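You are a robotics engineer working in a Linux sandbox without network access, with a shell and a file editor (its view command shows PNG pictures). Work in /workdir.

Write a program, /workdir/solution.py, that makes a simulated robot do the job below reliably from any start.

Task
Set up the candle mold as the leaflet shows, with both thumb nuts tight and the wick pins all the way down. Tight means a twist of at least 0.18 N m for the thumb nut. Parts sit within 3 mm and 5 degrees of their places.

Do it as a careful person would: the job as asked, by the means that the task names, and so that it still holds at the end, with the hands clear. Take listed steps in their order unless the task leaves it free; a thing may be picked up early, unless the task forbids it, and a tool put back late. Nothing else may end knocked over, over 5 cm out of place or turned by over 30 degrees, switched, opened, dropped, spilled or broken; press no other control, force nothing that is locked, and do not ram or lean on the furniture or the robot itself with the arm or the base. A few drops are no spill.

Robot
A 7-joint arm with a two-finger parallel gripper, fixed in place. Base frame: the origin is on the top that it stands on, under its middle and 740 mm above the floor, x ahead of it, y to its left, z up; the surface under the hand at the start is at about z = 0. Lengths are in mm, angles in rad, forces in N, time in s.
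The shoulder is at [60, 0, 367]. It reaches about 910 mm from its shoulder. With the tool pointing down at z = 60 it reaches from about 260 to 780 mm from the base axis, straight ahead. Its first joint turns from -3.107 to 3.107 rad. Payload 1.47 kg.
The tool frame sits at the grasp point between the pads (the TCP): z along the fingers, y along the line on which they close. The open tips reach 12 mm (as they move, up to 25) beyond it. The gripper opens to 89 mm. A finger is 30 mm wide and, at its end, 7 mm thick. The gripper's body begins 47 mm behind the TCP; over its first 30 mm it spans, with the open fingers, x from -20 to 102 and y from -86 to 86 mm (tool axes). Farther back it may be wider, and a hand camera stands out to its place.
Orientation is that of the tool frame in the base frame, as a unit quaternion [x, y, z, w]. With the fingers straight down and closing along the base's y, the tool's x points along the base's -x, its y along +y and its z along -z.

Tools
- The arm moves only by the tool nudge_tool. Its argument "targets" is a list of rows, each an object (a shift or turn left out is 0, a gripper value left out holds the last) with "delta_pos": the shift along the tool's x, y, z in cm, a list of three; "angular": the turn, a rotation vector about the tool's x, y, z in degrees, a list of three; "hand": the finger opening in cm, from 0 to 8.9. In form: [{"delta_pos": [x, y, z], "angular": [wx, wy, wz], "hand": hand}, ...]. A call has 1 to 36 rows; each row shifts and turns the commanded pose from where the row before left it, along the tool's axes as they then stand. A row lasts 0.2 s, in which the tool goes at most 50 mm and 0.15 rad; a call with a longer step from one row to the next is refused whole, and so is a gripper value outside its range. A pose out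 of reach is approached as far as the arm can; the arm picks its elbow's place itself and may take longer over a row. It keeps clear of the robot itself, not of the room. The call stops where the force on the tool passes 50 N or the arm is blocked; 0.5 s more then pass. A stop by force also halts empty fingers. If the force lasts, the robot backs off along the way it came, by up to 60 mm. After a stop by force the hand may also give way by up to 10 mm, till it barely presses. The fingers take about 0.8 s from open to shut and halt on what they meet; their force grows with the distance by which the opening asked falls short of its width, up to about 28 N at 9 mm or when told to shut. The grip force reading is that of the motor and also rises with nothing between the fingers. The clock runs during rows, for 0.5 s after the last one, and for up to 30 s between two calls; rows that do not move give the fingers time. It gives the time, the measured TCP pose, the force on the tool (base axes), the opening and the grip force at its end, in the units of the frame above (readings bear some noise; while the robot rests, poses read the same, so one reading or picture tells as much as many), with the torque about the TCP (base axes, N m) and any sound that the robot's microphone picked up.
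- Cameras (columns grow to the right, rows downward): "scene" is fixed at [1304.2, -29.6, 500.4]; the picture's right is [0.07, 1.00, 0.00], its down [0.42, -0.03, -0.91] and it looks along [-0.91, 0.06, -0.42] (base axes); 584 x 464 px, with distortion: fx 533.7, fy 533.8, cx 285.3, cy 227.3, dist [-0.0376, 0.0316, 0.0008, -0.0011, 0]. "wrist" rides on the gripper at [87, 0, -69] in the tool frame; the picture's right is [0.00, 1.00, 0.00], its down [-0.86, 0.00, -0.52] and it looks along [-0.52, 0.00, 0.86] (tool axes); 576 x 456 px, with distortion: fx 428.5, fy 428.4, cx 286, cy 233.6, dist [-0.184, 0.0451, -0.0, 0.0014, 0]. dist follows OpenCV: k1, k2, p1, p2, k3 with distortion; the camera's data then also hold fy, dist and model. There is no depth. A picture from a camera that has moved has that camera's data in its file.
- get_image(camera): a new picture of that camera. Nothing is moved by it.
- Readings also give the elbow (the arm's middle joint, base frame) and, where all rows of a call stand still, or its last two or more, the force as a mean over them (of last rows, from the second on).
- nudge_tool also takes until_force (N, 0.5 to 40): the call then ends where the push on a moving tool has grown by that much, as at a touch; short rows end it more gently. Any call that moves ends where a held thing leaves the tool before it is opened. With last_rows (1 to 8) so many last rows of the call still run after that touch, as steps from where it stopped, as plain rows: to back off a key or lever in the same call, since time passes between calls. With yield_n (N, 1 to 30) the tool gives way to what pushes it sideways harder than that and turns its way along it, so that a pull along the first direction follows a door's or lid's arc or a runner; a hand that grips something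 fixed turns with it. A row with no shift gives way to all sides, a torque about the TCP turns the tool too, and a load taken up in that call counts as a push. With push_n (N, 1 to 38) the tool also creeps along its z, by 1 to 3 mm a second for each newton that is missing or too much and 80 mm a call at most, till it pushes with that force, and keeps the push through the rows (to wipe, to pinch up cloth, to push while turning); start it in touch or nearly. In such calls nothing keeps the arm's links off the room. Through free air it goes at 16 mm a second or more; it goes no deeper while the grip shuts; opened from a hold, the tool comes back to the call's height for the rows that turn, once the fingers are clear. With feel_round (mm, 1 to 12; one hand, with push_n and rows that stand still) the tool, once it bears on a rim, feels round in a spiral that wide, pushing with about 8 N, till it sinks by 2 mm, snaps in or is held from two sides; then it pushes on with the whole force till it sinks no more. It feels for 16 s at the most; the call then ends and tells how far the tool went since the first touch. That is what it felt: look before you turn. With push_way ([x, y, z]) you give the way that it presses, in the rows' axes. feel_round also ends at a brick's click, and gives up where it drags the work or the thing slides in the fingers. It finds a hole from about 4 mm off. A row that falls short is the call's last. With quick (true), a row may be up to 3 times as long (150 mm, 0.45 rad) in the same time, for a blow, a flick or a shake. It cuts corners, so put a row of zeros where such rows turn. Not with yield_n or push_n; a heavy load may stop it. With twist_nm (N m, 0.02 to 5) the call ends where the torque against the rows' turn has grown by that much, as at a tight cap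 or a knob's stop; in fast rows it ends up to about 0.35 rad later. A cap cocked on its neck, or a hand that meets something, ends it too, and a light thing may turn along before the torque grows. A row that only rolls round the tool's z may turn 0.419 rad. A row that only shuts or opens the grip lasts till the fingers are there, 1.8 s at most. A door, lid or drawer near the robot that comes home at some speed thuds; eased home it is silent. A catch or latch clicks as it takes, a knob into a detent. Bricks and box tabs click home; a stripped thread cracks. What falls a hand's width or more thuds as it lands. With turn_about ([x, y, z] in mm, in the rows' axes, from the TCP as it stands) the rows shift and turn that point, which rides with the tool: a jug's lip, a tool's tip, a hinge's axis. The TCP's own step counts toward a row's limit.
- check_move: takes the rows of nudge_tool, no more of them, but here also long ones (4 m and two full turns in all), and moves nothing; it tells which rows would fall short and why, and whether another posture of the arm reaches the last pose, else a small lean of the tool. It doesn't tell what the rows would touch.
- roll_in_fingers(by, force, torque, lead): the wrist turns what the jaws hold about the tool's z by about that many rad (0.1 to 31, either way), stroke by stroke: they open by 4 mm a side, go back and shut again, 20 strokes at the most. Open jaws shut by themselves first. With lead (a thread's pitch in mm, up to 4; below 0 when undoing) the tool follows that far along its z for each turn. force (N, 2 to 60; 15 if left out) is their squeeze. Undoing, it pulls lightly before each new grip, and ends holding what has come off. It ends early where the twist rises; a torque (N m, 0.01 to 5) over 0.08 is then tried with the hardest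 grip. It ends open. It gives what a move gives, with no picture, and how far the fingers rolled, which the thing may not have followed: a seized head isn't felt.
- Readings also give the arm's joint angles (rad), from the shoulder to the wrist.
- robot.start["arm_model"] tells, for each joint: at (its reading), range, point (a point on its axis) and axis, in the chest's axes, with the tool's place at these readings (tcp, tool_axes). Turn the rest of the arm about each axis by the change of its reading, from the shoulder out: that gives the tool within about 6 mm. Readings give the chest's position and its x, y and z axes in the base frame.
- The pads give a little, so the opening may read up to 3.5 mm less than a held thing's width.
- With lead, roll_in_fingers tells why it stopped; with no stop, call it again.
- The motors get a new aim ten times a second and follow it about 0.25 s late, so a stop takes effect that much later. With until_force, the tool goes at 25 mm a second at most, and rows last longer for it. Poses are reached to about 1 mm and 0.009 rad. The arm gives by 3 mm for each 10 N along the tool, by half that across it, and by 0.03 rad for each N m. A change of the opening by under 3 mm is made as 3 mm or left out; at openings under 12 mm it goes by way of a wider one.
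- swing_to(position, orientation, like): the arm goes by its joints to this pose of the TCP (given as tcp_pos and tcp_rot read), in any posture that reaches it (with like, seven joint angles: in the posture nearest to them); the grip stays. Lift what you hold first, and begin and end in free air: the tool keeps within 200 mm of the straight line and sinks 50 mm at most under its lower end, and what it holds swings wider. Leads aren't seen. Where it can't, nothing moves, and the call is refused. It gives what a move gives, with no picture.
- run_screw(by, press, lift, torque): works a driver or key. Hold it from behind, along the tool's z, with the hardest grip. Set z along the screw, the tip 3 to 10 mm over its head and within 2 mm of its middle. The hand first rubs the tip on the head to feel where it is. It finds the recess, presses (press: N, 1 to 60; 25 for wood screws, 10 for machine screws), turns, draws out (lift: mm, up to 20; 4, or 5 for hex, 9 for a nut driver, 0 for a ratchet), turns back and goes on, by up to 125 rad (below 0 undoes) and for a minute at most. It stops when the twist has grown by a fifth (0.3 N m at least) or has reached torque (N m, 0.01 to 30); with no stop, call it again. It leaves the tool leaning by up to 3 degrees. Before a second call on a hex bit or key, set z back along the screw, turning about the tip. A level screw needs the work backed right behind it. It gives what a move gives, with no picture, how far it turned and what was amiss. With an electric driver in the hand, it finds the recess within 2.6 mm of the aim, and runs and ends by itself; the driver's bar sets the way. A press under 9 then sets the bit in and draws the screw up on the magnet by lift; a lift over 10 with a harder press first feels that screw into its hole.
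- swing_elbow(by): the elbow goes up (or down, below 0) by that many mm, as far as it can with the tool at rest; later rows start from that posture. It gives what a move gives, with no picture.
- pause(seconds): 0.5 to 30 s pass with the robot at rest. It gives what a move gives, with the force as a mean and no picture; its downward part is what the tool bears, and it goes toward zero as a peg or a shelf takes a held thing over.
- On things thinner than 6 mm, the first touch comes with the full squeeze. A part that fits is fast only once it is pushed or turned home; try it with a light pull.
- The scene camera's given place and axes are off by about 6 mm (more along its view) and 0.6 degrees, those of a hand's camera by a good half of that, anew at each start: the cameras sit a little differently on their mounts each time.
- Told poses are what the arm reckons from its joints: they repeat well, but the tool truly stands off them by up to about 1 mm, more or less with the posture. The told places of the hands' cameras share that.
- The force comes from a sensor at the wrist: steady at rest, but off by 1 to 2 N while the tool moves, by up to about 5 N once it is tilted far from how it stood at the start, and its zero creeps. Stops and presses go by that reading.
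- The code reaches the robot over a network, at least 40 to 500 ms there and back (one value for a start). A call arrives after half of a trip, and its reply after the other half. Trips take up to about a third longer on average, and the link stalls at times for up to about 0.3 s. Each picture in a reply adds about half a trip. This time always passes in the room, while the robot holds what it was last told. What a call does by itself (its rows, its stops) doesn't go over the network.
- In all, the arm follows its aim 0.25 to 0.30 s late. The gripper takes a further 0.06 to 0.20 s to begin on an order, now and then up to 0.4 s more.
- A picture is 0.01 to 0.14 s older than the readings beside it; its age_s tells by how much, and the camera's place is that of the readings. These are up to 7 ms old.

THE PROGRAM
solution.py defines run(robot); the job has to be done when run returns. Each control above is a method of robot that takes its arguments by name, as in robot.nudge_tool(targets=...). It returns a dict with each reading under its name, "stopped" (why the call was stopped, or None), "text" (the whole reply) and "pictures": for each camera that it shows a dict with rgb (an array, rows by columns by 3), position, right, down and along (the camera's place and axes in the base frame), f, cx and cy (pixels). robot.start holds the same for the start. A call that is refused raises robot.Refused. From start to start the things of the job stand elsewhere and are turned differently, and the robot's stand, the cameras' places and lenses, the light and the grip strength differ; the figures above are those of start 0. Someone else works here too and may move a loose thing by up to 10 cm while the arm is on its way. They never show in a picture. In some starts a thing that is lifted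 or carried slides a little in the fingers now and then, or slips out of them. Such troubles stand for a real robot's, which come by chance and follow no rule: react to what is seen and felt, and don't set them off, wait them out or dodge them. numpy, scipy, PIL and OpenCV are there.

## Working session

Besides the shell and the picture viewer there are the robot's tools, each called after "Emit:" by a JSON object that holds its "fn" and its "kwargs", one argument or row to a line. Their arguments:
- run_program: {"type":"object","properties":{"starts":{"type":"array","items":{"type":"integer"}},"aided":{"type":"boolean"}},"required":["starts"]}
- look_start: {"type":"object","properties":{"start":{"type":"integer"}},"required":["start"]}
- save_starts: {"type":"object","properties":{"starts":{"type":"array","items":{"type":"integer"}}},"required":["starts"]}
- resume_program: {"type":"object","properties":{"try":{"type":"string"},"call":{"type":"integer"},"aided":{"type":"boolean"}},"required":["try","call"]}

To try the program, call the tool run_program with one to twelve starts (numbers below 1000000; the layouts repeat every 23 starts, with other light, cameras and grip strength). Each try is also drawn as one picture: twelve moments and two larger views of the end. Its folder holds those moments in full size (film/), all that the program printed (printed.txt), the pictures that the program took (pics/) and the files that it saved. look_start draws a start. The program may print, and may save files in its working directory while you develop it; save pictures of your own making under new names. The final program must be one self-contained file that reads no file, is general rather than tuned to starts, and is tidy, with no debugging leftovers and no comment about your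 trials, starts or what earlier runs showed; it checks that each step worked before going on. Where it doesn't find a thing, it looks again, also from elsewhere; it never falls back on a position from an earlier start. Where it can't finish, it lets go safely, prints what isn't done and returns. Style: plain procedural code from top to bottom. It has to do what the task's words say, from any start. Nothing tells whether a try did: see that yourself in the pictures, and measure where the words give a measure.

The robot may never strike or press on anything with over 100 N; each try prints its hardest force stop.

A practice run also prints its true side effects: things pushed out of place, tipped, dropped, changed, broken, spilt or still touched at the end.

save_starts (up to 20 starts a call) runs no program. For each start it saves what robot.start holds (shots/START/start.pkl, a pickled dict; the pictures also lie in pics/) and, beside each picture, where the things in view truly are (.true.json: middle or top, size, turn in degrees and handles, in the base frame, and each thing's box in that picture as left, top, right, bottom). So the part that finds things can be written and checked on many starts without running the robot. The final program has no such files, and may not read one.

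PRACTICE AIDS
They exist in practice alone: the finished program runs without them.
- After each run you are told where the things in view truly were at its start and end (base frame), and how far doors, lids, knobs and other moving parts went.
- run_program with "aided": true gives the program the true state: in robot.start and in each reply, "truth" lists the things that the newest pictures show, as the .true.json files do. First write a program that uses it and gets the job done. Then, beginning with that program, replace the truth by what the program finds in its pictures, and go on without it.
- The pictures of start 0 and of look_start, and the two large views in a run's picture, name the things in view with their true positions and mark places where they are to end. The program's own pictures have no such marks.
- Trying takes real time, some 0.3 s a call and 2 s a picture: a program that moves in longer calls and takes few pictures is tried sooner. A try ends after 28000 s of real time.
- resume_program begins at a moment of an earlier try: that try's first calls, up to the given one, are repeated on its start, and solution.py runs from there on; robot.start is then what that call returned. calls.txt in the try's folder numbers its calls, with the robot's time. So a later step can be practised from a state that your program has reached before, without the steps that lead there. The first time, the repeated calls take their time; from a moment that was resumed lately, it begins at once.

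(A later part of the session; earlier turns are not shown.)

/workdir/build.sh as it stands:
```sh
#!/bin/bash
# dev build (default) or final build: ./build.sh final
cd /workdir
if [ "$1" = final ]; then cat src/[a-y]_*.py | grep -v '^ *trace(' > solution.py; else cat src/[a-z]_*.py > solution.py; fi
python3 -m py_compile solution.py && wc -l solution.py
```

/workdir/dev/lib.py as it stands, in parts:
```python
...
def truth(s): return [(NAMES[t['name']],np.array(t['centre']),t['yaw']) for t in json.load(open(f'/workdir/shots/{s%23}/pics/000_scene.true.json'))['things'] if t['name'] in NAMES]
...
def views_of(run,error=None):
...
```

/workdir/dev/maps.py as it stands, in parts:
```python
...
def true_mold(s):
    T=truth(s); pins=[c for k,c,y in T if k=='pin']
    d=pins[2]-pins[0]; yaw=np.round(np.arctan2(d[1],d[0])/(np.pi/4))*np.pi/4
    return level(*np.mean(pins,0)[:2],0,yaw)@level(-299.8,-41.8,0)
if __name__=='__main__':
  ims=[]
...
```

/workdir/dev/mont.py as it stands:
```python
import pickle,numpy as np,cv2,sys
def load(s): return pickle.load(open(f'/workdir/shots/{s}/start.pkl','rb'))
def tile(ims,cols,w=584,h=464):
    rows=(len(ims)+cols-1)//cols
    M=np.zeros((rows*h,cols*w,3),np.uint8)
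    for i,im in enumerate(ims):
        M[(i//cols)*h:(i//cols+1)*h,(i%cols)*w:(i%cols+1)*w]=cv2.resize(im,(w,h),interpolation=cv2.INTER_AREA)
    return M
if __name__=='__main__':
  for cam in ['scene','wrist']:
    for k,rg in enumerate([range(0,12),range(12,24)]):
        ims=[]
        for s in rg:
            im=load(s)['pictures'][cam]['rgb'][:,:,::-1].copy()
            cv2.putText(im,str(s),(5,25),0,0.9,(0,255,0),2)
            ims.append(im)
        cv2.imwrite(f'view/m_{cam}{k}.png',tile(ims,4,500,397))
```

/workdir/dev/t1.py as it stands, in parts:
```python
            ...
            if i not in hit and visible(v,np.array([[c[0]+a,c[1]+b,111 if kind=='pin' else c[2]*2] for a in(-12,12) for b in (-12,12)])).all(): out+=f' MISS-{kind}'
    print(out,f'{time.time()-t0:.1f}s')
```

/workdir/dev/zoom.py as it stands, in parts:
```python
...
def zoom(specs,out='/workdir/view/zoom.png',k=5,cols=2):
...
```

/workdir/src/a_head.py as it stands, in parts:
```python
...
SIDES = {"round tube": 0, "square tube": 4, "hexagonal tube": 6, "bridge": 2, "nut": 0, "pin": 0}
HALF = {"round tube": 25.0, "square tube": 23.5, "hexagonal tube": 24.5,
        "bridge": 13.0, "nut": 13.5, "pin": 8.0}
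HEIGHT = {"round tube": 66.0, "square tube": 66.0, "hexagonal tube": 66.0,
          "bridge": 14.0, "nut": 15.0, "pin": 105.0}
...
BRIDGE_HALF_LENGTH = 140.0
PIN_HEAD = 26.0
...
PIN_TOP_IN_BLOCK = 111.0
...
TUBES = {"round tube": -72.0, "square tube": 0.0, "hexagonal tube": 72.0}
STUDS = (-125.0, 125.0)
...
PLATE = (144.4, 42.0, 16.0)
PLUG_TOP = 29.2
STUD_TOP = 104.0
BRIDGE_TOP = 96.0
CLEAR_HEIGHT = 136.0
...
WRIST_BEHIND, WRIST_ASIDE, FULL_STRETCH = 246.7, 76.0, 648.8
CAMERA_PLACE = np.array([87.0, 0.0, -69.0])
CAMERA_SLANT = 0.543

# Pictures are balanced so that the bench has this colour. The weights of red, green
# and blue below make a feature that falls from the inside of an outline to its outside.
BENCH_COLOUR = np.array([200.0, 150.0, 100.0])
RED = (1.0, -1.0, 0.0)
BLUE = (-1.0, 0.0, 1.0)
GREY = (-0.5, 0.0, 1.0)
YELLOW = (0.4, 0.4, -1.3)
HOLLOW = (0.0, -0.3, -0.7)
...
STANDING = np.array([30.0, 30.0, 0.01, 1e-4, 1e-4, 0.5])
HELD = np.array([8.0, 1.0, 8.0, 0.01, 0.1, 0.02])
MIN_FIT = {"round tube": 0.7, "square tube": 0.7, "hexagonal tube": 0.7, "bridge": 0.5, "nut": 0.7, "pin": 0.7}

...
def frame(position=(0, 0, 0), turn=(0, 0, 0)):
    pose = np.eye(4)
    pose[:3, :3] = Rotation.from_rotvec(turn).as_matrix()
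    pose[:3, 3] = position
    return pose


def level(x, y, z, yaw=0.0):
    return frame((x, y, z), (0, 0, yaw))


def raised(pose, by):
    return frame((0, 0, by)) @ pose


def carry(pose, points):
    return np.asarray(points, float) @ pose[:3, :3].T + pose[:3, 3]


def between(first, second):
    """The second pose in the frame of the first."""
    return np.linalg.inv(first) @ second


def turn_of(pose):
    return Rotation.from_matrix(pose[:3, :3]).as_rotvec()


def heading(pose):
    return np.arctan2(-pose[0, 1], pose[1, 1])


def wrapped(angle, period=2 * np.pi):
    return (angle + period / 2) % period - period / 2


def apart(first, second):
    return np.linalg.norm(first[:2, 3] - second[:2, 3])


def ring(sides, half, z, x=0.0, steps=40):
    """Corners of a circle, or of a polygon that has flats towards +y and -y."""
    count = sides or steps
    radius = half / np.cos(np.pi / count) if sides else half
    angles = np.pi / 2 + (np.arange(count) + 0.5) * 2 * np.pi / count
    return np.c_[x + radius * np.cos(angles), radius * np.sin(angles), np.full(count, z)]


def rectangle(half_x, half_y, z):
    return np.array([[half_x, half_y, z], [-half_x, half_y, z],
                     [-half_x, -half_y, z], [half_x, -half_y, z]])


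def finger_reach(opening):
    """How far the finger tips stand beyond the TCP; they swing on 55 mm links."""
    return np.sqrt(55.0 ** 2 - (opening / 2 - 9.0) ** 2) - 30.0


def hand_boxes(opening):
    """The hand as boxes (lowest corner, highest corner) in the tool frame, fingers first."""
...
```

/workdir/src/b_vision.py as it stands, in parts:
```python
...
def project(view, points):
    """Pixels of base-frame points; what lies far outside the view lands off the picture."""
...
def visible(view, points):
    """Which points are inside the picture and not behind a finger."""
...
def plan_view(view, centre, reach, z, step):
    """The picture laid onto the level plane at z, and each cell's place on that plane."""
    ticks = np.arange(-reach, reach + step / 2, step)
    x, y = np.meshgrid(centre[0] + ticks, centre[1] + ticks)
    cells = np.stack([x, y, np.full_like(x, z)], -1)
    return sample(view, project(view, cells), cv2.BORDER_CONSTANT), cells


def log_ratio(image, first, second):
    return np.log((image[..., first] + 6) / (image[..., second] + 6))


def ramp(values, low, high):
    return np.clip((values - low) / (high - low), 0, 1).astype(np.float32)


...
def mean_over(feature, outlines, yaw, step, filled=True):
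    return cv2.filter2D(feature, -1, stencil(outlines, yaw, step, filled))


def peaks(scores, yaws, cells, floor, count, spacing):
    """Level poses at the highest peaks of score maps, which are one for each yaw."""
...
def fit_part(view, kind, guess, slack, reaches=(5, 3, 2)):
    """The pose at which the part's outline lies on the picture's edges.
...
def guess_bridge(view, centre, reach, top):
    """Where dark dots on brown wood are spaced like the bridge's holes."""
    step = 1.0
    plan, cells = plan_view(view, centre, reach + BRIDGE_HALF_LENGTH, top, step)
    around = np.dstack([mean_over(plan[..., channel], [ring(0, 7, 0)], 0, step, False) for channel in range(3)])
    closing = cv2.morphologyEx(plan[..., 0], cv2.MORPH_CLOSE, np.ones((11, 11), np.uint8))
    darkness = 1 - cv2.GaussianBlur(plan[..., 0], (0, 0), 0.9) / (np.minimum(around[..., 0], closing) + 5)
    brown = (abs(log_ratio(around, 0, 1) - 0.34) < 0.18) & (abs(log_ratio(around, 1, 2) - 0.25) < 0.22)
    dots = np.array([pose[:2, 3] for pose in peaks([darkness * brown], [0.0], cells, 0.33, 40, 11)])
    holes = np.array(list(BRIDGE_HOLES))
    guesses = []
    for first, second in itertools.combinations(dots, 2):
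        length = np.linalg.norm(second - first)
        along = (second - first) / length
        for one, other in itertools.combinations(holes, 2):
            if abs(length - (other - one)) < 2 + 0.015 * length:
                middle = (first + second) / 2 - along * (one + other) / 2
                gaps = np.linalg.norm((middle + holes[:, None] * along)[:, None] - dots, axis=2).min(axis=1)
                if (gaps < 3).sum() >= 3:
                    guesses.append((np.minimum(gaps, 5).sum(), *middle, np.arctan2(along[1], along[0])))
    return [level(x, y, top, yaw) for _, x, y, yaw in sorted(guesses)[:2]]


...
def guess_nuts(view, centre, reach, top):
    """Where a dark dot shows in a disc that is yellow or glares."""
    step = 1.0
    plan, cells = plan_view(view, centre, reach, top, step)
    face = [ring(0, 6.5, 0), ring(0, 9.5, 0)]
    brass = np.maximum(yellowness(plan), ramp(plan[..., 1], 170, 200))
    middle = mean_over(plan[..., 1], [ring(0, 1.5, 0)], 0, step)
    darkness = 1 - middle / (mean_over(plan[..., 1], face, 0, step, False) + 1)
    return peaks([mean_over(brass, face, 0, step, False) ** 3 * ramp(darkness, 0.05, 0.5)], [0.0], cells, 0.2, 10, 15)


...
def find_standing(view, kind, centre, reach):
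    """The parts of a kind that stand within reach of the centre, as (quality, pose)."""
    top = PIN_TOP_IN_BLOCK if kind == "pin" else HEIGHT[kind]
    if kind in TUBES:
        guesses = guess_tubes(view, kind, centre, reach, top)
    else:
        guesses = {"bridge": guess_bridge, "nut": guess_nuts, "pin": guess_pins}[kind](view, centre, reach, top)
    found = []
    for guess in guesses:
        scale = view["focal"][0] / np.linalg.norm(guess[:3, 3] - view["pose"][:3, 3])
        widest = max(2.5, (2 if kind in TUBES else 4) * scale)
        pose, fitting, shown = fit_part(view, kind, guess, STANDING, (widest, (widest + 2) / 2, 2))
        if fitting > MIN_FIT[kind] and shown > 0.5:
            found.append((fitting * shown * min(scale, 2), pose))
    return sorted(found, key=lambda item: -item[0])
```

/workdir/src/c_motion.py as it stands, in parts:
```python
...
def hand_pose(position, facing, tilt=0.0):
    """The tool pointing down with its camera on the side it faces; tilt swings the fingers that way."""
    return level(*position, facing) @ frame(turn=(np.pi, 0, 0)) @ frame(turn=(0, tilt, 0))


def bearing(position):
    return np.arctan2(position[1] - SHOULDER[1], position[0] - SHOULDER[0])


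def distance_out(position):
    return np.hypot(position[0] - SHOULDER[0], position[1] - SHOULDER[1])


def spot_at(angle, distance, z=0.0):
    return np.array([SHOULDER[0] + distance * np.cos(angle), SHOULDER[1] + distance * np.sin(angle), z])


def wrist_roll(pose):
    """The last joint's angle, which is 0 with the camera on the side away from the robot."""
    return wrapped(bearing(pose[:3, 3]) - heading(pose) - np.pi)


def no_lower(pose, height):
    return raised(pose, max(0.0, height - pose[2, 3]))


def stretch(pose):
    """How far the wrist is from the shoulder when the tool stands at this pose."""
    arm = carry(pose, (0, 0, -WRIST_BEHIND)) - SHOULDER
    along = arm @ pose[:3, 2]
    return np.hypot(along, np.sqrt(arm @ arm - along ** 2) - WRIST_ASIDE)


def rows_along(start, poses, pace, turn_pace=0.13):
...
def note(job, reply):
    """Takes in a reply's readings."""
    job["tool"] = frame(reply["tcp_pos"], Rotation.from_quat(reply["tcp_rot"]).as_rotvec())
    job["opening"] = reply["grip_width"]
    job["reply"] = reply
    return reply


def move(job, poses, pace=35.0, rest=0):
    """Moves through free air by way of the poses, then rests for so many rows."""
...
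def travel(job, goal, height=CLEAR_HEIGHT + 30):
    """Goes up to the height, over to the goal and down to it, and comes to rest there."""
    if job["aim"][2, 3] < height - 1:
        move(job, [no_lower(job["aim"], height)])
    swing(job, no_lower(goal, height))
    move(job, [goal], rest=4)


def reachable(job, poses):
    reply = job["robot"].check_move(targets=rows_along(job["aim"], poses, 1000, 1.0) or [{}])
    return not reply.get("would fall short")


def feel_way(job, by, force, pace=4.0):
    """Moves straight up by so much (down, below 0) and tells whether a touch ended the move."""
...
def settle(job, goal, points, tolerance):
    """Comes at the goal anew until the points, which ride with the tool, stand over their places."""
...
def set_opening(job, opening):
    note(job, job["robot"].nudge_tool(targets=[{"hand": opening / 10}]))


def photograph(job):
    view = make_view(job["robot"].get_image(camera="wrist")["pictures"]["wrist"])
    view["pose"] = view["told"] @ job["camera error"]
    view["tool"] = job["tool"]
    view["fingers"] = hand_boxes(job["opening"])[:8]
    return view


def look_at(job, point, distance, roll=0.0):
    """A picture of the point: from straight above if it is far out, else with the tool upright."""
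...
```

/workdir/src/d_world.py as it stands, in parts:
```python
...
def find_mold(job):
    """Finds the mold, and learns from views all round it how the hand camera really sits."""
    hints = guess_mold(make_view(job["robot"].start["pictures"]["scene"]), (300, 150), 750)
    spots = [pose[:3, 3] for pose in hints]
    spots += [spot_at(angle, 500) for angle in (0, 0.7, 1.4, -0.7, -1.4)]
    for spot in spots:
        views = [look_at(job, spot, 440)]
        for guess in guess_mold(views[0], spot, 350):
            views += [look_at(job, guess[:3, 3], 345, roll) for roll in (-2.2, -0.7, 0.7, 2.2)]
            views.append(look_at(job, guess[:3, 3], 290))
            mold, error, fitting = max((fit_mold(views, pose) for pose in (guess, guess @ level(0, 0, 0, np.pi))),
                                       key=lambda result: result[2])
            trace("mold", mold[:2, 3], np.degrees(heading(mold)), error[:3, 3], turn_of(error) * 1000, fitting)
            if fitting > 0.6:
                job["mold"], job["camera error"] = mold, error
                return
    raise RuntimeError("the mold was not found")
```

View /workdir/view/zoom.png

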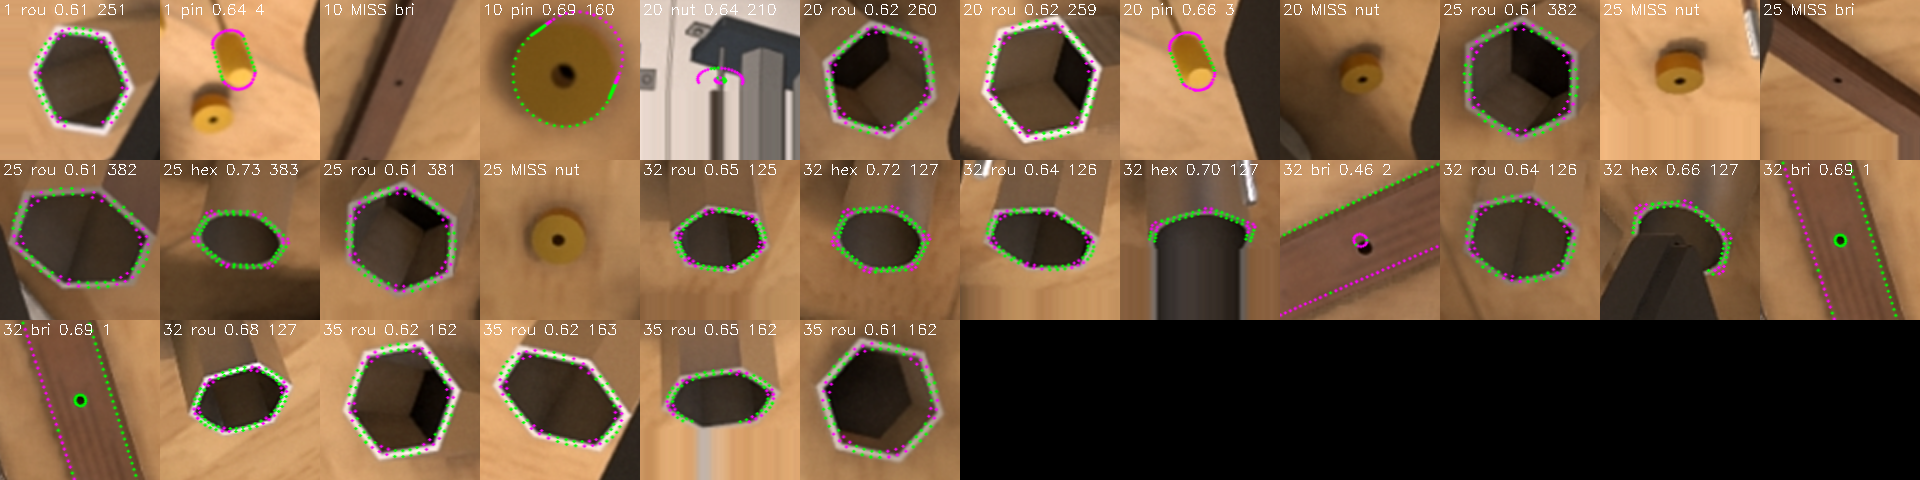

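```bash
cd /workdir; python3 - <<'EOF'
s=open('src/b_vision.py').read()
s=s.replace('''    return peaks([mean_over(brass, face, 0, step, False) ** 3 * ramp(darkness, 0.05, 0.5)], [0.0], cells, 0.2, 10, 15)''','''    return peaks([mean_over(brass, face, 0, step, False) ** 2 * darkness], [0.0], cells, 0.08, 10, 15)''')
s=s.replace('''    return sorted(found, key=lambda item: -item[0])
''','''    return found
''').replace("found.append((fitting * shown * min(scale, 2), pose))","found.append((fitting ** 3 * shown * min(scale, 2) ** 0.5, kind, pose))").replace("as (quality, pose)","as (quality, kind, pose)")
s=s.replace('''sorted(guesses)[:2]]''','''sorted(guesses)[:1]]''')
s+='''

def find_leaflet(views, mold):
    """The ends of the leaflet's foot: the edge of the largest white patch that faces the mold."""
    white = 0
    for view in views:
        plan, cells = plan_view(view, mold[:2, 3], 600, 0.0, 4.0)
        white = white | (log_ratio(plan, 2, 0) > -0.25) & (plan[..., 1] > 110) & (plan[..., 1] < 245)
    white = cv2.morphologyEx(white.astype(np.uint8), cv2.MORPH_OPEN, np.ones((5, 5), np.uint8))
    white = cv2.morphologyEx(white, cv2.MORPH_CLOSE, np.ones((7, 7), np.uint8))
    contours = cv2.findContours(white, cv2.RETR_EXTERNAL, cv2.CHAIN_APPROX_SIMPLE)[0]
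    best, foot = 0.0, None
    for contour in contours:
        if cv2.contourArea(contour) < 1000:
            continue
        hull = cv2.approxPolyDP(cv2.convexHull(contour), 2.5, True)[:, 0]
        corners = cells[hull[:, 1], hull[:, 0]]
        for first, second in zip(corners, np.roll(corners, -1, axis=0)):
            facing = np.cross(first - mold[:3, 3], first - second)[2]
            score = facing / np.linalg.norm((first + second) / 2 - mold[:3, 3]) ** 2
            if score > best:
                best, foot = score, (first, second)
    return foot
'''
open('src/b_vision.py','w').write(s)
EOF
cat > dev/t4.py <<'EOF'
exec(open('/workdir/dev/lib.py').read())
ims=[]
for run in sorted(glob.glob(sys.argv[1])):
    M=pickle.load(open(run+'/cal.pkl','rb'))[0]; V=views_of(run)[:10]
    foot=find_leaflet(V,M); print(run,None if foot is None else carry(np.linalg.inv(M),foot).ravel())
    acc=0;n=0;white=0
    for v in V:
        plan,cells=plan_view(v,M[:2,3],600,0,4.); ok=visible(v,cells.reshape(-1,3)).reshape(cells.shape[:2]); acc=acc+plan*ok[...,None]; n=n+ok
        white = white | (log_ratio(plan, 2, 0) > -0.25) & (plan[..., 1] > 110) & (plan[..., 1] < 245)
    im=np.clip(acc/np.maximum(n,1)[...,None],0,255).astype(np.uint8)[...,::-1].copy(); im[white>0]=(255,255,255)
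    if foot is not None: cv2.line(im,*[tuple(np.int32((f[:2]-cells[0,0,:2])/4).tolist()) for f in foot],(0,0,255),1)
    ims.append(im[::-1])
cv2.imwrite('view/zoom.png',tile(ims,6,301,301))
EOF
python3 dev/t4.py 'runs/011*'
```

```text
runs/011_start1 [-209.96  219.99    0.    188.94  190.07    0.  ]
runs/011_start10 [-125.28  175.09    0.    282.47  210.07    0.  ]
runs/011_start20 [-202.99  205.      0.    224.85  170.89    0.  ]
runs/011_start25 [-288.98  157.51    0.    106.84  209.63    0.  ]
runs/011_start32 [-196.19  215.83    0.    227.8   236.2     0.  ]
runs/011_start35 [-228.18  223.81    0.    187.83  204.15    0.  ]
```

View /workdir/view/zoom.png

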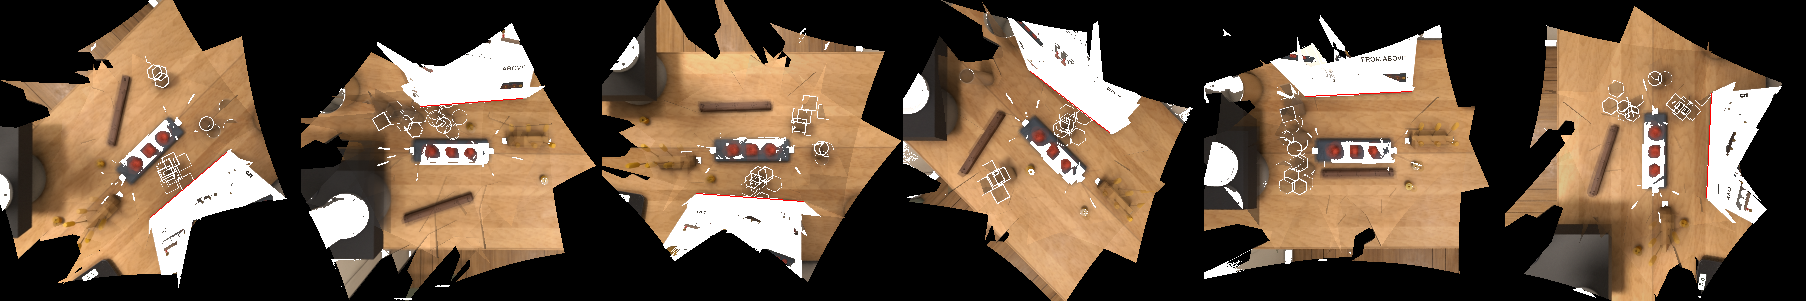

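```bash
cd /workdir; python3 - <<'EOF'
s=open('src/b_vision.py').read()
s=s.replace('''    white = cv2.morphologyEx(white.astype''','''    white &= (abs(carry(np.linalg.inv(mold), cells)[..., :2]) > (180, 70)).any(axis=2)
    white = cv2.morphologyEx(white.astype''').replace("    white = 0\n","    white = False\n")
open('src/b_vision.py','w').write(s)
s=open('src/a_head.py').read()
s=s.replace('''CAMERA_SLANT = 0.543
''','''CAMERA_SLANT = 0.543
STAND = np.array([[135, 212, 100], [-135, 212, 100], [-135, -140, 100], [135, -140, 100]], float)

# How deep the finger tips reach below a part's top, and how wide they open round it.
GRIP_DEPTH = {"round tube": 33.0, "square tube": 33.0, "hexagonal tube": 33.0,
              "bridge": 11.5, "nut": 12.5, "pin": 22.0}
OPENING = {"round tube": 64.0, "square tube": 61.0, "hexagonal tube": 63.0,
           "bridge": 37.0, "nut": 38.0, "pin": 30.0}
''')
s=s.replace('''"round tube": 0.7, "square tube": 0.7, "hexagonal tube": 0.7, "bridge": 0.5, "nut": 0.7, "pin": 0.7}''','''"round tube": 0.76, "square tube": 0.7, "hexagonal tube": 0.76, "bridge": 0.55, "nut": 0.7, "pin": 0.62}''')
s=s.replace('''def finger_reach(''','''def alike(kind, pose):
    """The poses in which the part stands the same."""
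    count = SIDES[kind] or 24
    return [pose @ level(0, 0, 0, 2 * np.pi * index / count) for index in range(count)]


def turned_like(kind, pose, other):
    """Of the poses in which the part stands the same, the one that is turned most like the other."""
    turn = heading(between(pose, other))
    return pose @ level(0, 0, 0, turn - wrapped(turn, 2 * np.pi / SIDES[kind]) if SIDES[kind] else turn)


def finger_reach(''')
open('src/a_head.py','w').write(s)
s=open('src/d_world.py').read()
s=s.replace('''                job["mold"], job["camera error"] = mold, error
                return
''','''                job["mold"], job["camera error"] = mold, error
                return [dict(view, pose=view["told"] @ error) for view in views]
''')
s+='''

def same_thing(kind, pose, other_kind, other):
    return (kind == other_kind or kind in TUBES and other_kind in TUBES) and apart(pose, other) < 1.8 * HALF[kind]


def behind_leaflet(job, pose):
    if job["leaflet"] is None:
        return False
    first, second = job["leaflet"]
    return np.cross(first - pose[:3, 3], first - second)[2] < 0


def update_parts(job, views, centre, reach):
    """Matches the loose parts with what the views show round the centre; returns those that were seen."""
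    loose = [part for part in job["parts"] if not part["placed"] and part is not job["held"]]
    sightings = [sighting for view in views for kind in SIDES if any(part["kind"] == kind for part in loose)
                 for sighting in find_standing(view, kind, centre, reach)]
    things = [(part["kind"], part["pose"]) for part in job["parts"] if part["placed"]]
    seen, strays = [], []
    for _, kind, pose in sorted(sightings, key=lambda sighting: -sighting[0]):
        if behind_leaflet(job, pose) or any(same_thing(kind, pose, *thing) for thing in things):
            continue
        things.append((kind, pose))
        known = [part for part in loose if part["kind"] == kind and part["pose"] is not None
                 and apart(part["pose"], pose) < 12]
        if known:
            known[0]["pose"] = turned_like(kind, pose, known[0]["pose"])
            seen.append(known[0]["name"])
        else:
            strays.append((kind, pose))
    for kind, pose in strays:
        unseen = [part for part in loose if part["kind"] == kind and part["name"] not in seen
                  and (part["pose"] is None or apart(part["pose"], pose) < 130)]
        if unseen:
            part = min(unseen, key=lambda part: 130 if part["pose"] is None else apart(part["pose"], pose))
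            part["pose"] = pose
            seen.append(part["name"])
            trace("  found", part["name"], pose[:2, 3], np.degrees(heading(pose)))
    return seen


def survey(job, views=()):
    """Looks over the bench round the mold, and again from other sides while a loose part is missing."""
    loose = [part for part in job["parts"] if not part["placed"]]
    for part in loose:
        part["pose"] = None
    set_opening(job, 89)
    rounds = [([(-180, -140), (-180, 90), (180, 90), (180, -140)], 0.0),
              ([(330, 80), (330, -130), (0, -260), (-330, -130), (-330, 80), (0, 110)], 0.0),
              ([(-200, 100), (200, 100), (200, -160), (-200, -160)], 1.2),
              ([(-200, -160), (200, -160), (200, 100), (-200, 100)], -1.2)]
    for spots, roll in rounds:
        views = [*views, *(look_at(job, carry(job["mold"], (x, y, 0)), 470 if roll else 440, roll) for x, y in spots)]
        if job["leaflet"] is None:
            job["leaflet"] = find_leaflet(views, job["mold"])
        update_parts(job, views, job["mold"][:2, 3], 480)
        if all(part["pose"] is not None for part in loose):
            break
        views = []
    if not job["block"]:
        job["block"] = [part["pose"] for part in loose if part["kind"] == "pin" and part["pose"] is not None]


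# ---------------------------------------------------------------- planning a grip

def walls(pose, outline):
    """Points on the upright walls from an outline down to the bench."""
    corners = carry(pose, outline)
    rim = np.vstack([np.linspace(first, second, 1 + int(np.linalg.norm(second - first) / 5), endpoint=False)
                     for first, second in zip(corners, np.roll(corners, -1, axis=0))])
    return np.vstack([rim - (0, 0, down) for down in np.arange(0, rim[:, 2].max(), 7)])


def footprint(kind):
    return rectangle(BRIDGE_HALF_LENGTH, HALF[kind], 0) if kind == "bridge" else ring(SIDES[kind], HALF[kind], 0, steps=16)


def obstacles(job, left_out):
    """Points on everything that the hand has to keep clear of, but for one part."""
    mold = job["mold"]
    points = [walls(np.eye(4), STAND), walls(mold, rectangle(*PLATE)), walls(mold, rectangle(166, 11, 6))]
    points += [walls(mold, ring(0, 3.5, STUD_TOP, x, 6)) for x in STUDS]
    points += [walls(mold, ring(0, 26, PLUG_TOP, x, 12)) for x in TUBES.values()]
    points += [walls(pose, ring(0, 32, 41 - PIN_TOP_IN_BLOCK, steps=16)) for pose in job["block"]]
    points += [walls(part["pose"], footprint(part["kind"])) for part in job["parts"]
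               if part is not left_out and part["pose"] is not None]
    if job["leaflet"] is not None:
        first, second = job["leaflet"]
        along = (second - first) / np.linalg.norm(second - first)
        back = np.cross((0, 0, 1), along)
        foot = np.linspace(first - 30 * along, second + 30 * along, 50) - 5 * back
        points += [foot + z * (0.42 * back + (0, 0, 1)) for z in range(0, 280, 10)]
    return np.vstack(points)


def clearance(tool, boxes, points):
    local = carry(np.linalg.inv(tool), points).astype(np.float32)
    local = local[(abs(local[:, :2] - (30, 0)) < (105, 95)).all(axis=1)]
    gaps = np.maximum(np.maximum(boxes[:, None, 0] - local, local - boxes[:, None, 1]), 0)
    return np.sqrt((gaps ** 2).sum(axis=2).min(initial=400))


def awkwardness(tool, kind, points):
    """How unwilling the robot is to grip or release at this pose; infinite where it can't."""
    far = max(stretch(tool), stretch(raised(tool, 110)))
    near = distance_out(carry(tool, (0, 0, -WRIST_BEHIND)))
    roll = abs(wrist_roll(tool))
    if far > FULL_STRETCH - 4 or near < 210 or roll > 2.85:
        return np.inf
    room = clearance(tool, np.vstack([hand_boxes(OPENING[kind]), hand_boxes(2 * HALF[kind])[:2]]), points)
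    if room < 1.5:
        return np.inf
    return (0.3 * max(0, 10 - room) + 0.05 * max(0, far - 625) + 0.01 * max(0, 260 - near)
            + 0.15 * roll + max(0, roll - 2.2))


def grip_on(kind, tilt, offset):
    """The tool's pose in the frame of the part that it grips."""
    pad = GRIP_DEPTH[kind] / 2
    middle = -GRIP_DEPTH[kind] + pad * np.cos(tilt) + 15 * abs(np.sin(tilt))
    return hand_pose((offset, 0, middle), 0, tilt) @ frame((0, 0, pad - finger_reach(2 * HALF[kind])))


def plan_grip(job, part, goals, tilts, offsets=(0,)):
    """The least awkward way to take the part to one of the goals: its pose, the grip and the goal, or None."""
    kind, points = part["kind"], obstacles(job, part)
    best, plan = np.inf, None
    for cost, tilt, offset in sorted((3 * abs(tilt) + abs(offset) / 30, tilt, offset)
                                     for tilt in tilts for offset in offsets):
        if cost >= best:
            break
        grip = grip_on(kind, tilt, offset)
        chosen = []
        for poses in (alike(kind, part["pose"]), [pose for goal in goals for pose in alike(kind, goal)]):
            costs = [np.inf if any(np.allclose(pose @ grip, tool, atol=(0.2, 0.2, 0.2, 15)) for tool in job["barred"])
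                     else awkwardness(pose @ grip, kind, points) for pose in poses]
            cost += min(costs)
            chosen.append(poses[int(np.argmin(costs))])
            if cost >= best:
                break
        if cost < best:
            best, plan = cost, (chosen[0], grip, chosen[1])
            trace("  plan", part["name"], "tilt", tilt, "offset", offset, "cost", cost, "rolls", wrist_roll(chosen[0] @ grip), wrist_roll(chosen[1] @ grip))
    return plan


def free_places(job, part):
    """The roomiest places in easy reach where the part could stand for a while."""
    kind, points = part["kind"], obstacles(job, part)[::3, :2]
    near = job["tool"] if part["pose"] is None else part["pose"]
    places = []
    for x, y, yaw in itertools.product(range(-250, 301, 25), range(-270, 131, 25),
                                       (0, 0.5, -0.5, np.pi / 2) if kind == "bridge" else (0,)):
        pose = job["mold"] @ level(x, y, HEIGHT[kind], yaw)
        if 330 < distance_out(pose[:3, 3]) < 640 and not behind_leaflet(job, pose):
            local = abs((points - pose[:2, 3]) @ pose[:2, :2]) - (BRIDGE_HALF_LENGTH - 25 if kind == "bridge" else 0, 0)
            room = np.linalg.norm(np.maximum(local, 0), axis=1).min()
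            if room > HALF[kind] + 25:
                places.append((apart(pose, near) / 15 + abs(y) / 15 - min(room, 90), len(places), pose))
    return [pose for *_, pose in sorted(places)[:1]]
'''
open('src/d_world.py','w').write(s)
EOF
cat > src/e_steps.py <<'EOF'


# ---------------------------------------------------------------- taking and putting down

def close_on(job, part, grip):
    """Goes down round the part as it was last seen, checks that it is still there, and grips it."""
    kind = part["kind"]
    grasp = part["pose"] @ grip
    move(job, [raised(grasp, GRIP_DEPTH[kind] + 100)])
    if feel_way(job, -GRIP_DEPTH[kind] - 100, 5):
        raise RuntimeError(f"the hand met something on its way to the {part['name']}")
    move(job, [grasp], rest=3)
    view = photograph(job)
    pose, fitting, shown = fit_part(view, kind, part["pose"], STANDING, (8, 4, 2))
    trace("  at grasp", between(grasp @ np.linalg.inv(grip), pose)[:3, 3], "fit", fitting, shown)
    if fitting < 0.5 or apart(pose, part["pose"]) > 3:
        raise RuntimeError(f"the {part['name']} is no longer between the fingers")
    part["pose"] = turned_like(kind, pose, part["pose"])
    settle(job, part["pose"] @ grip, [(0, 0, 20)], 0.6)
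    set_opening(job, 0)
    job["held"] = part
    shift = between(job["tool"] @ np.linalg.inv(grip), part["pose"])[:3, 3]
    job["in hand"] = np.linalg.inv(grip) @ frame(shift * (1, 0, 1))
    trace("  gripped", job["opening"], shift, job["reply"]["ft_force"])
    if not -4 < job["opening"] - 2 * HALF[kind] < 1.5:
        raise RuntimeError(f"the fingers did not close on the {part['name']} as they should")


def carrying_height(job):
    """The height of the TCP at which the held part passes over everything on the bench."""
    return CLEAR_HEIGHT + HEIGHT[job["held"]["kind"]] + np.linalg.inv(job["in hand"])[2, 3]


def pick_up(job, part, goal):
    """Lifts the part in a grip that suits the goal and returns the goal, turned to suit the grip.

    A part that can't be gripped that way where it stands is first put down in a better place.
    """
    kind = part["kind"]
    tilts = {"nut": (0,), "bridge": (0, 0.15, -0.15)}.get(kind, TILTS)
    for _ in range(10):
        if part["pose"] is None:
            survey(job)
        if part["pose"] is None:
            raise RuntimeError(f"the {part['name']} was not found")
        plan = plan_grip(job, part, [goal], tilts) if goal is not None else None
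        direct = plan is not None
        if not direct:
            plan = plan_grip(job, part, free_places(job, part) or [part["pose"]], TILTS,
                             (0, 40, -40, 80, -80, 120, -120) if kind == "bridge" else (0,))
        if plan is None:
            raise RuntimeError(f"there is no room to grip the {part['name']}")
        planned, grip, target = plan
        part["pose"] = planned
        others = [(other, other["pose"]) for other in job["parts"] if other["pose"] is not None]
        try:
            travel(job, raised(planned @ grip, GRIP_DEPTH[kind] + 125))
        except job["robot"].Refused:
            job["barred"].append(planned @ grip)
            continue
        if not reachable(job, [planned @ grip]):
            trace("  barred", job["robot"].check_move(targets=rows_along(job["aim"], [planned @ grip], 1000, 1.0))["text"])
            job["barred"].append(planned @ grip)
            continue
        set_opening(job, 89)
        if part["name"] not in update_parts(job, [photograph(job)], planned[:2, 3], 150):
            if part["name"] not in update_parts(job, [look_at(job, planned[:3, 3], 400)], planned[:2, 3], 200):
                part["pose"] = None
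            continue
        trace("  seen", between(planned, part["pose"])[:3, 3], np.degrees(heading(between(planned, part["pose"]))))
        if any(apart(other["pose"], pose) > 6 for other, pose in others) or abs(heading(between(planned, part["pose"]))) > 0.1:
            continue
        set_opening(job, OPENING[kind])
        close_on(job, part, grip)
        move(job, [raised(job["aim"], 45 if kind == "pin" else 20)], 8)
        move(job, [no_lower(job["aim"], carrying_height(job))])
        if direct:
            return target
        put_down(job, target)
        if goal is None:
            return None
    raise RuntimeError(f"the {part['name']} could not be picked up")


def check_hold(job, view):
    """Makes sure that the part is still held, and notes it if it has slid in the fingers."""
    part = job["held"]
    if job["opening"] < 2 * HALF[part["kind"]] - 5:
        raise RuntimeError(f"the {part['name']} slipped out of the fingers")
    expected = job["tool"] @ job["in hand"]
    pose, fitting, shown = fit_part(view, part["kind"], expected, HELD, (12, 6, 3, 2))
    change = between(expected, pose)
    shift = np.linalg.norm(project(view, pose[:3, 3]) - project(view, expected[:3, 3]))
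    trace("  in hand", change[:3, 3], turn_of(change) * 1000, "px", shift, "fit", fitting, shown)
    if fitting > 0.5 and shift > 4:
        job["in hand"] = job["in hand"] @ change


def tool_for(job, goal):
    return goal @ np.linalg.inv(job["in hand"])


def held_above(job, goal):
    return (job["tool"] @ job["in hand"])[2, 3] - goal[2, 3]


def release(job):
    """Opens the fingers and takes the hand up."""
    part, job["held"] = job["held"], None
    part["pose"] = job["tool"] @ job["in hand"]
    set_opening(job, OPENING[part["kind"]])
    move(job, [raised(job["aim"], 30)], 10)
    move(job, [raised(job["aim"], 90)], rest=4)


def put_down(job, place):
    """Stands the held part on the bench."""
    part = job["held"]
    travel(job, raised(tool_for(job, place), 110), carrying_height(job))
    check_hold(job, photograph(job))
    move(job, [raised(tool_for(job, place), 110)])
    touched = feel_way(job, -100, 4) or feel_way(job, -16, 4, 1.0)
    trace("  put down", touched, held_above(job, place))
    if not touched or held_above(job, place) > 12:
        raise RuntimeError(f"the {part['name']} could not be put down")
    release(job)
    part["pose"] = place


def confirm(job, part, goal, view, limit=2.0):
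    """Tells whether the view shows the part at its goal, and notes that."""
    pose, fitting, shown = fit_part(view, part["kind"], goal, STANDING, (6, 3, 2))
    trace("  confirm", part["name"], between(goal, pose)[:3, 3], np.degrees(heading(between(goal, pose))), "fit", fitting, shown)
    part["placed"] = bool(fitting > MIN_FIT[part["kind"]] - 0.1 and apart(pose, goal) < limit)
    if part["placed"]:
        part["pose"] = turned_like(part["kind"], pose, goal)
    return part["placed"]


# ---------------------------------------------------------------- the steps of the leaflet

def fit_over(job, goal, entry, points, tolerance, force):
    """Lowers the held part onto its seat. It first meets the mold at entry above the goal;
    the points, in its own frame, are those that have to find their way."""
    part = job["held"]
    travel(job, raised(tool_for(job, goal), entry + 28), carrying_height(job))
    check_hold(job, photograph(job))
    for x, y in SEARCH:
        aim = goal @ level(2 * tolerance * x, 2 * tolerance * y, 0)
        move(job, [raised(tool_for(job, aim), entry + 5)], 8)
        settle(job, raised(tool_for(job, aim), entry + 5), carry(job["in hand"], points), tolerance)
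        if part["kind"] == "pin":
            photograph(job)
        feel_way(job, -10, 5, 1.0)
        trace("  entry", x, y, held_above(job, goal) - entry, job["reply"]["ft_force"])
        if held_above(job, goal) < entry - 2.5:
            feel_way(job, -held_above(job, goal) - 4, force, 2.0)
            trace("  seat", held_above(job, goal), job["reply"]["ft_force"])
            return
        move(job, [raised(job["aim"], 6)], 3)
    raise RuntimeError(f"the {part['name']} did not go onto its place")


def seat_tube(job, part):
    goal = job["mold"] @ level(TUBES[part["kind"]], 0, PLATE[2] + HEIGHT[part["kind"]])
    goal = pick_up(job, part, goal)
    fit_over(job, goal, PLUG_TOP - PLATE[2], [(0, 0, -HEIGHT[part["kind"]])], 0.6, 8)
    release(job)
    if not confirm(job, part, goal, photograph(job)):
        raise RuntimeError(f"the {part['name']} does not sit on its plug")


def seat_bridge(job, part):
    goal = pick_up(job, part, job["mold"] @ level(0, 0, BRIDGE_TOP))
    fit_over(job, goal, STUD_TOP - BRIDGE_TOP + HEIGHT["bridge"], [(x, 0, -HEIGHT["bridge"]) for x in STUDS], 0.45, 12)
    release(job)
    if not confirm(job, part, goal, photograph(job)):
        raise RuntimeError("the bridge does not lie on the tubes")


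def start_nut(job, part, x):
    goal = job["mold"] @ level(x, 0, BRIDGE_TOP + HEIGHT["nut"])
    goal = pick_up(job, part, goal)
    goal = goal @ level(0, 0, 0, wrist_roll(tool_for(job, goal)) + 2.0)
    entry = STUD_TOP - BRIDGE_TOP
    travel(job, raised(tool_for(job, goal), entry + 28), carrying_height(job))
    check_hold(job, photograph(job))
    settle(job, raised(tool_for(job, goal), entry + 3), carry(job["in hand"], [(0, 0, -15)]), 0.3)
    feel_way(job, -8, 3, 1.0)
    trace("  nut touch", held_above(job, goal), job["reply"]["ft_force"])
    photograph(job)
    centre = job["in hand"][:3, 3].tolist()
    for k in range(2):
        note(job, job["robot"].nudge_tool(targets=[{"angular": [0, 0, 12]}] * 10, push_n=4, turn_about=centre))
        job["aim"] = job["tool"]
        trace("  nut turned", held_above(job, goal), job["reply"]["ft_force"], job["reply"]["ft_torque"], job["reply"]["stopped"])
    held = feel_way(job, 3, 8, 0.5)
    trace("  nut pulled", held, held_above(job, goal), job["reply"]["ft_force"])
    feel_way(job, -3, 8, 0.5)
    for k in range(2):
        reply = note(job, job["robot"].roll_in_fingers(by=12.6, lead=1.0, torque=0.28, force=15))
        job["aim"] = job["tool"]
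        trace("  rolled", reply["fingers rolled"], reply["stopped"], job["tool"][:3, 3], reply["ft_force"])
        move(job, [job["aim"]], rest=3)
        view = photograph(job)
        pose, fitting, shown = fit_part(view, "nut", raised(goal, 5), np.array([0.3, 0.3, 8, 1e-4, 1e-4, 1e-4]), (16, 8, 4, 2))
        trace("  nut at", between(goal, pose)[:3, 3], fitting, shown)
    job["held"] = None
    part["pose"], part["placed"] = goal, True
    move(job, [raised(job["aim"], 90)], rest=4)


def tighten_nut(job, part):
    goal = part["pose"]
    grasp = hand_pose(goal[:3, 3] + (0, 0, 15), bearing(goal[:3, 3]))
    travel(job, raised(grasp, 40))
    feel_way(job, -40, 5)
    for k in range(3):
        reply = note(job, job["robot"].roll_in_fingers(by=25, lead=1.0, torque=0.28, force=15))
        job["aim"] = job["tool"]
        trace("  tightened", reply["text"].replace("\n", " | "))
        move(job, [job["aim"]], rest=3)
        view = photograph(job)
        pose, fitting, shown = fit_part(view, "nut", goal, np.array([0.3, 0.3, 8, 1e-4, 1e-4, 1e-4]), (16, 8, 4, 2))
        trace("  nut at", between(goal, pose)[:3, 3], fitting, shown)
        if reply["stopped"]:
            break
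    move(job, [raised(job["aim"], 90)], rest=4)


def seat_pin(job, part, bridge, x):
    goal = pick_up(job, part, bridge["pose"] @ level(x, 0, PIN_HEAD))
    fit_over(job, goal, HEIGHT["pin"] - PIN_HEAD, [(0, 0, -HEIGHT["pin"])], 0.3, 15)
    release(job)
    if not confirm(job, part, goal, photograph(job)):
        raise RuntimeError(f"the {part['name']} is not all the way down")
EOF
cat > src/y_run.py <<'EOF'


def run(robot):
    names = [*TUBES, "bridge", "first nut", "second nut", "first pin", "second pin", "third pin"]
    parts = [{"name": name, "kind": name if name in SIDES else name.split()[1], "pose": None, "placed": False}
             for name in names]
    job = {"robot": robot, "camera error": np.eye(4), "parts": parts, "held": None, "leaflet": None,
           "block": [], "barred": []}
    tubes, bridge, nuts, pins = parts[:3], parts[3], parts[4:6], parts[6:]
    note(job, robot.start)
    job["aim"] = job["tool"]
    angle = bearing(job["tool"][:3, 3])
    travel(job, hand_pose(spot_at(angle, 420, 380), angle), 380)
    survey(job, find_mold(job))
    pickle.dump((job["mold"], job["camera error"]), open("cal.pkl", "wb"))
    for tube in tubes:
        seat_tube(job, tube)
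    seat_bridge(job, bridge)
    for nut, x in zip(nuts, STUDS):
        start_nut(job, nut, x)
    for nut in (nuts[1], nuts[0], nuts[1]):
        tighten_nut(job, nut)
    for pin, x in zip(pins, TUBES.values()):
        seat_pin(job, pin, bridge, x)
EOF
python3 - <<'EOF'
s=open('/workdir/src/a_head.py').read()
s=s.replace('''
# Pictures are balanced''','''TILTS = (0, 0.15, -0.15, 0.3, -0.3, 0.42, -0.42, 0.54)
SEARCH = ((0, 0), (1, 0), (-1, 0), (0, 1), (0, -1), (2, 0), (-2, 0), (1, 1), (-1, -1), (1, -1), (-1, 1))

# Pictures are balanced''')
open('/workdir/src/a_head.py','w').write(s)
EOF
./build.sh
cat > dev/t5.py <<'EOF'
exec(open('/workdir/dev/maps.py').read().split("if __name__")[0])
trace=lambda *a:None
for s in range(23):
    T=truth(s); M=true_mold(s)@level(0,1.2,0); t0=time.time()
    parts=[{'name':k+str(i),'kind':k,'pose':level(c[0],c[1],111 if k=='pin' else HEIGHT[k],np.radians(y)),'placed':False} for i,(k,c,y) in enumerate(T)]
    parts.sort(key=lambda p:list(SIDES).index(p['kind']))
    job={'mold':M,'parts':parts,'block':[p['pose'] for p in parts if p['kind']=='pin'],'leaflet':tuple(carry(M,[(-200,195,0),(220,195,0)])),'barred':[]}
    goals=[M@level(x,0,82) for x in TUBES.values()]+[M@level(0,0,96)]+[M@level(x,0,111) for x in STUDS]+[M@level(x,0,122) for x in TUBES.values()]
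    out=f'{s}:'
    for p,g in zip(parts,goals):
        k=p['kind']; pl=plan_grip(job,p,[g],{"nut": (0,), "bridge": (0, 0.15, -0.15)}.get(k, TILTS)); tag=''
        if pl is None:
            fp=free_places(job,p); pl=plan_grip(job,p,fp,TILTS,(0, 40, -40, 80, -80, 120, -120) if k == "bridge" else (0,)); tag='*'+(str(between(M,fp[0])[:2,3].round()) if fp else 'NOPLACE')
        if pl is None: out+=f' {k[0]}:NONE{tag}'
        else:
            b=np.vstack([hand_boxes(OPENING[k]), hand_boxes(2 * HALF[k])[:2]]); pts=obstacles(job,p); tilt=np.arctan2(pl[1][0,2],-pl[1][2,2]); cl=[clearance(q@pl[1],b,pts) for q in (pl[0],pl[2])]
            out+=f' {k[0]}'+(f':t{tilt:.2f}' if abs(tilt)>.01 else '')+(f'o{pl[1][0,3]:.0f}' if abs(pl[1][0,3])>20 else '')+(f'c{cl[0]:.0f},{cl[1]:.0f}' if min(cl)<7 and not (k=='nut' and cl[0]>7) else '')+tag
        p['pose']=g; p['placed']=True
    print(out,f'{time.time()-t0:.1f}s')
EOF
python3 dev/t5.py
```

```text
1141 solution.py
0: r s h bc20,3 n n pc20,4 p:t0.15c20,5 p:t0.30c20,4 2.0s
1: r:t0.15 s h bc20,3 n:t-0.15*[  75. -145.] n pc11,4 pc13,4 pc20,4 2.6s
2: r s h b:t-0.42*[ -75. -195.] n n pc20,4 p:t0.30c20,4 p:t0.54 1.9s
3: r:t0.30 s h bc20,3 n n pc10,4 pc11,4 pc20,4 2.6s
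4: r:t0.54 s h bc20,3 n n pc10,4 pc11,4 pc20,4 2.6s
5: r:t0.15 s h bc20,3 n n pc11,4 pc12,4 pc20,4 2.5s
6: r s h bc20,3 n nc5,2 pc20,4 pc20,4 p:t0.15c20,4 2.2s
7: r:t0.30 s h b:t0.30o-126c5,20*[  -0. -195.] n*[225. -95.] n pc15,4 pc15,4 pc20,4 2.8s
8: r:t0.42 s:t0.15 h bc20,3 n n pc15,4 pc15,4 pc20,4 2.6s
9: r s h:t-0.15 bc4,3 n n pc20,4 p:t0.15c20,5 p:t0.30c20,4 2.0s
10: r s h bc20,3 n n pc20,4 pc20,4 pc20,4 2.5s
11: r s h bc20,3 n:t0.54c3,20*[300. -70.] n pc20,4 pc20,4 p:t0.15c20,4 2.4s
12: r:t0.30 s h bc20,3 n n:t-0.15*[ 125. -145.] pc10,4 pc11,4 pc20,4 2.5s
13: r s h bc20,3 n:t0.30*[250. -95.] n pc20,4 p:t0.15c20,5 p:t0.30c20,4 2.0s
14: r s h bc20,3 n nc6,2 pc20,4 pc20,4 p:t0.15c20,4 2.3s
15: r s:t0.30 h:t0.30 b:t0.15o117c2,20*[-100. -145.] n n pc15,4 pc15,4 pc20,4 2.7s
16: r s h:t0.15 bc20,3 n n pc15,4 pc15,4 pc20,4 2.6s
17: r s h bc20,3 n:t0.30*[300. -95.] n pc20,4 pc20,4 p:t0.15c20,4 2.4s
18: r s:t0.54 h bo-80*[ 225. -145.] n n pc15,4 pc15,4 pc20,4 2.7s
19: r s h bc20,3 n n p:t0.15c20,4 p:t0.30c20,4 p:t0.54 1.4s
20: r:t0.15 s h bc20,3 n:t-0.15*[  75. -145.] n pc10,4 pc12,4 pc20,4 2.7s
21: r:t-0.15 s h bc20,3 n n pc20,4 p:t0.15c20,5 p:t0.30c20,4 2.2s
22: r s h bc20,3 n n pc20,4 p:t0.15c20,5 p:t0.30c20,4 2.0s
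```

```bash
cd /workdir; python3 - <<'EOF'
s=open('src/d_world.py').read()
s=s.replace('''def awkwardness(tool, kind, points):
    """How unwilling the robot is to grip or release at this pose; infinite where it can't."""
    far = max(stretch(tool), stretch(raised(tool, 110)))
''','''def lifted_clear(kind, pose):
    """The part's pose once it is high enough to pass over everything on the bench."""
    return no_lower(pose, CLEAR_HEIGHT + HEIGHT[kind])


def awkwardness(kind, pose, grip, points):
    """How awkward it is to grip or release the part at this pose; infinite where it can't be done."""
    tool = pose @ grip
    far = max(stretch(tool), stretch(lifted_clear(kind, pose) @ grip))
''').replace("awkwardness(pose @ grip, kind, points)","awkwardness(kind, pose, grip, points)")
open('src/d_world.py','w').write(s)
s=open('src/e_steps.py').read()
s=s.replace('''    move(job, [raised(grasp, GRIP_DEPTH[kind] + 100)])
    if feel_way(job, -GRIP_DEPTH[kind] - 100, 5):''','''    move(job, [lifted_clear(kind, part["pose"]) @ grip])
    if feel_way(job, grasp[2, 3] - job["aim"][2, 3], 5):''')
s=s.replace("travel(job, raised(planned @ grip, GRIP_DEPTH[kind] + 125))","travel(job, lifted_clear(kind, planned) @ grip)")
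s=s.replace('''    move(job, [raised(job["aim"], 30)], 10)
    move(job, [raised(job["aim"], 90)], rest=4)
''','''    move(job, [raised(job["aim"], GRIP_DEPTH[part["kind"]])], 10)
    move(job, [no_lower(job["aim"], CLEAR_HEIGHT + 30)], rest=4)
''')
s=s.replace('move(job, [raised(job["aim"], 90)], rest=4)','move(job, [no_lower(job["aim"], CLEAR_HEIGHT + 30)], rest=4)')
s=s.replace('''def seat_tube(''','''def make_room(job, bridge):
    """Lays the bridge aside if the tubes, once they stand, would leave no room to grip it."""
    parts = [dict(part, pose=tube_place(job, part["kind"])) if part["kind"] in TUBES else part for part in job["parts"]]
    if bridge["pose"] is not None and not plan_grip(dict(job, parts=parts), bridge,
                                                    [job["mold"] @ level(0, 0, BRIDGE_TOP)], TILTS[:3]):
        pick_up(job, bridge, None)


def tube_place(job, kind):
    return job["mold"] @ level(TUBES[kind], 0, PLATE[2] + HEIGHT[kind])


def seat_tube(''').replace('''    goal = job["mold"] @ level(TUBES[part["kind"]], 0, PLATE[2] + HEIGHT[part["kind"]])
    goal = pick_up(job, part, goal)
''','''    goal = pick_up(job, part, tube_place(job, part["kind"]))
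''')
open('src/e_steps.py','w').write(s)
s=open('src/y_run.py').read()
s=s.replace("    for tube in tubes:","    make_room(job, bridge)\n    for tube in tubes:")
open('src/y_run.py','w').write(s)
EOF
./build.sh; python3 dev/t5.py | grep -E '^(7|18):'
```

```text
1159 solution.py
7: r:t0.30 s h b:t0.30o-126c5,20*[  -0. -195.] n n pc15,4 pc15,4 pc20,4 2.7s
18: r s:t0.54 h bo-80*[ 225. -145.] n n pc15,4 pc15,4 pc20,4 2.5s
```

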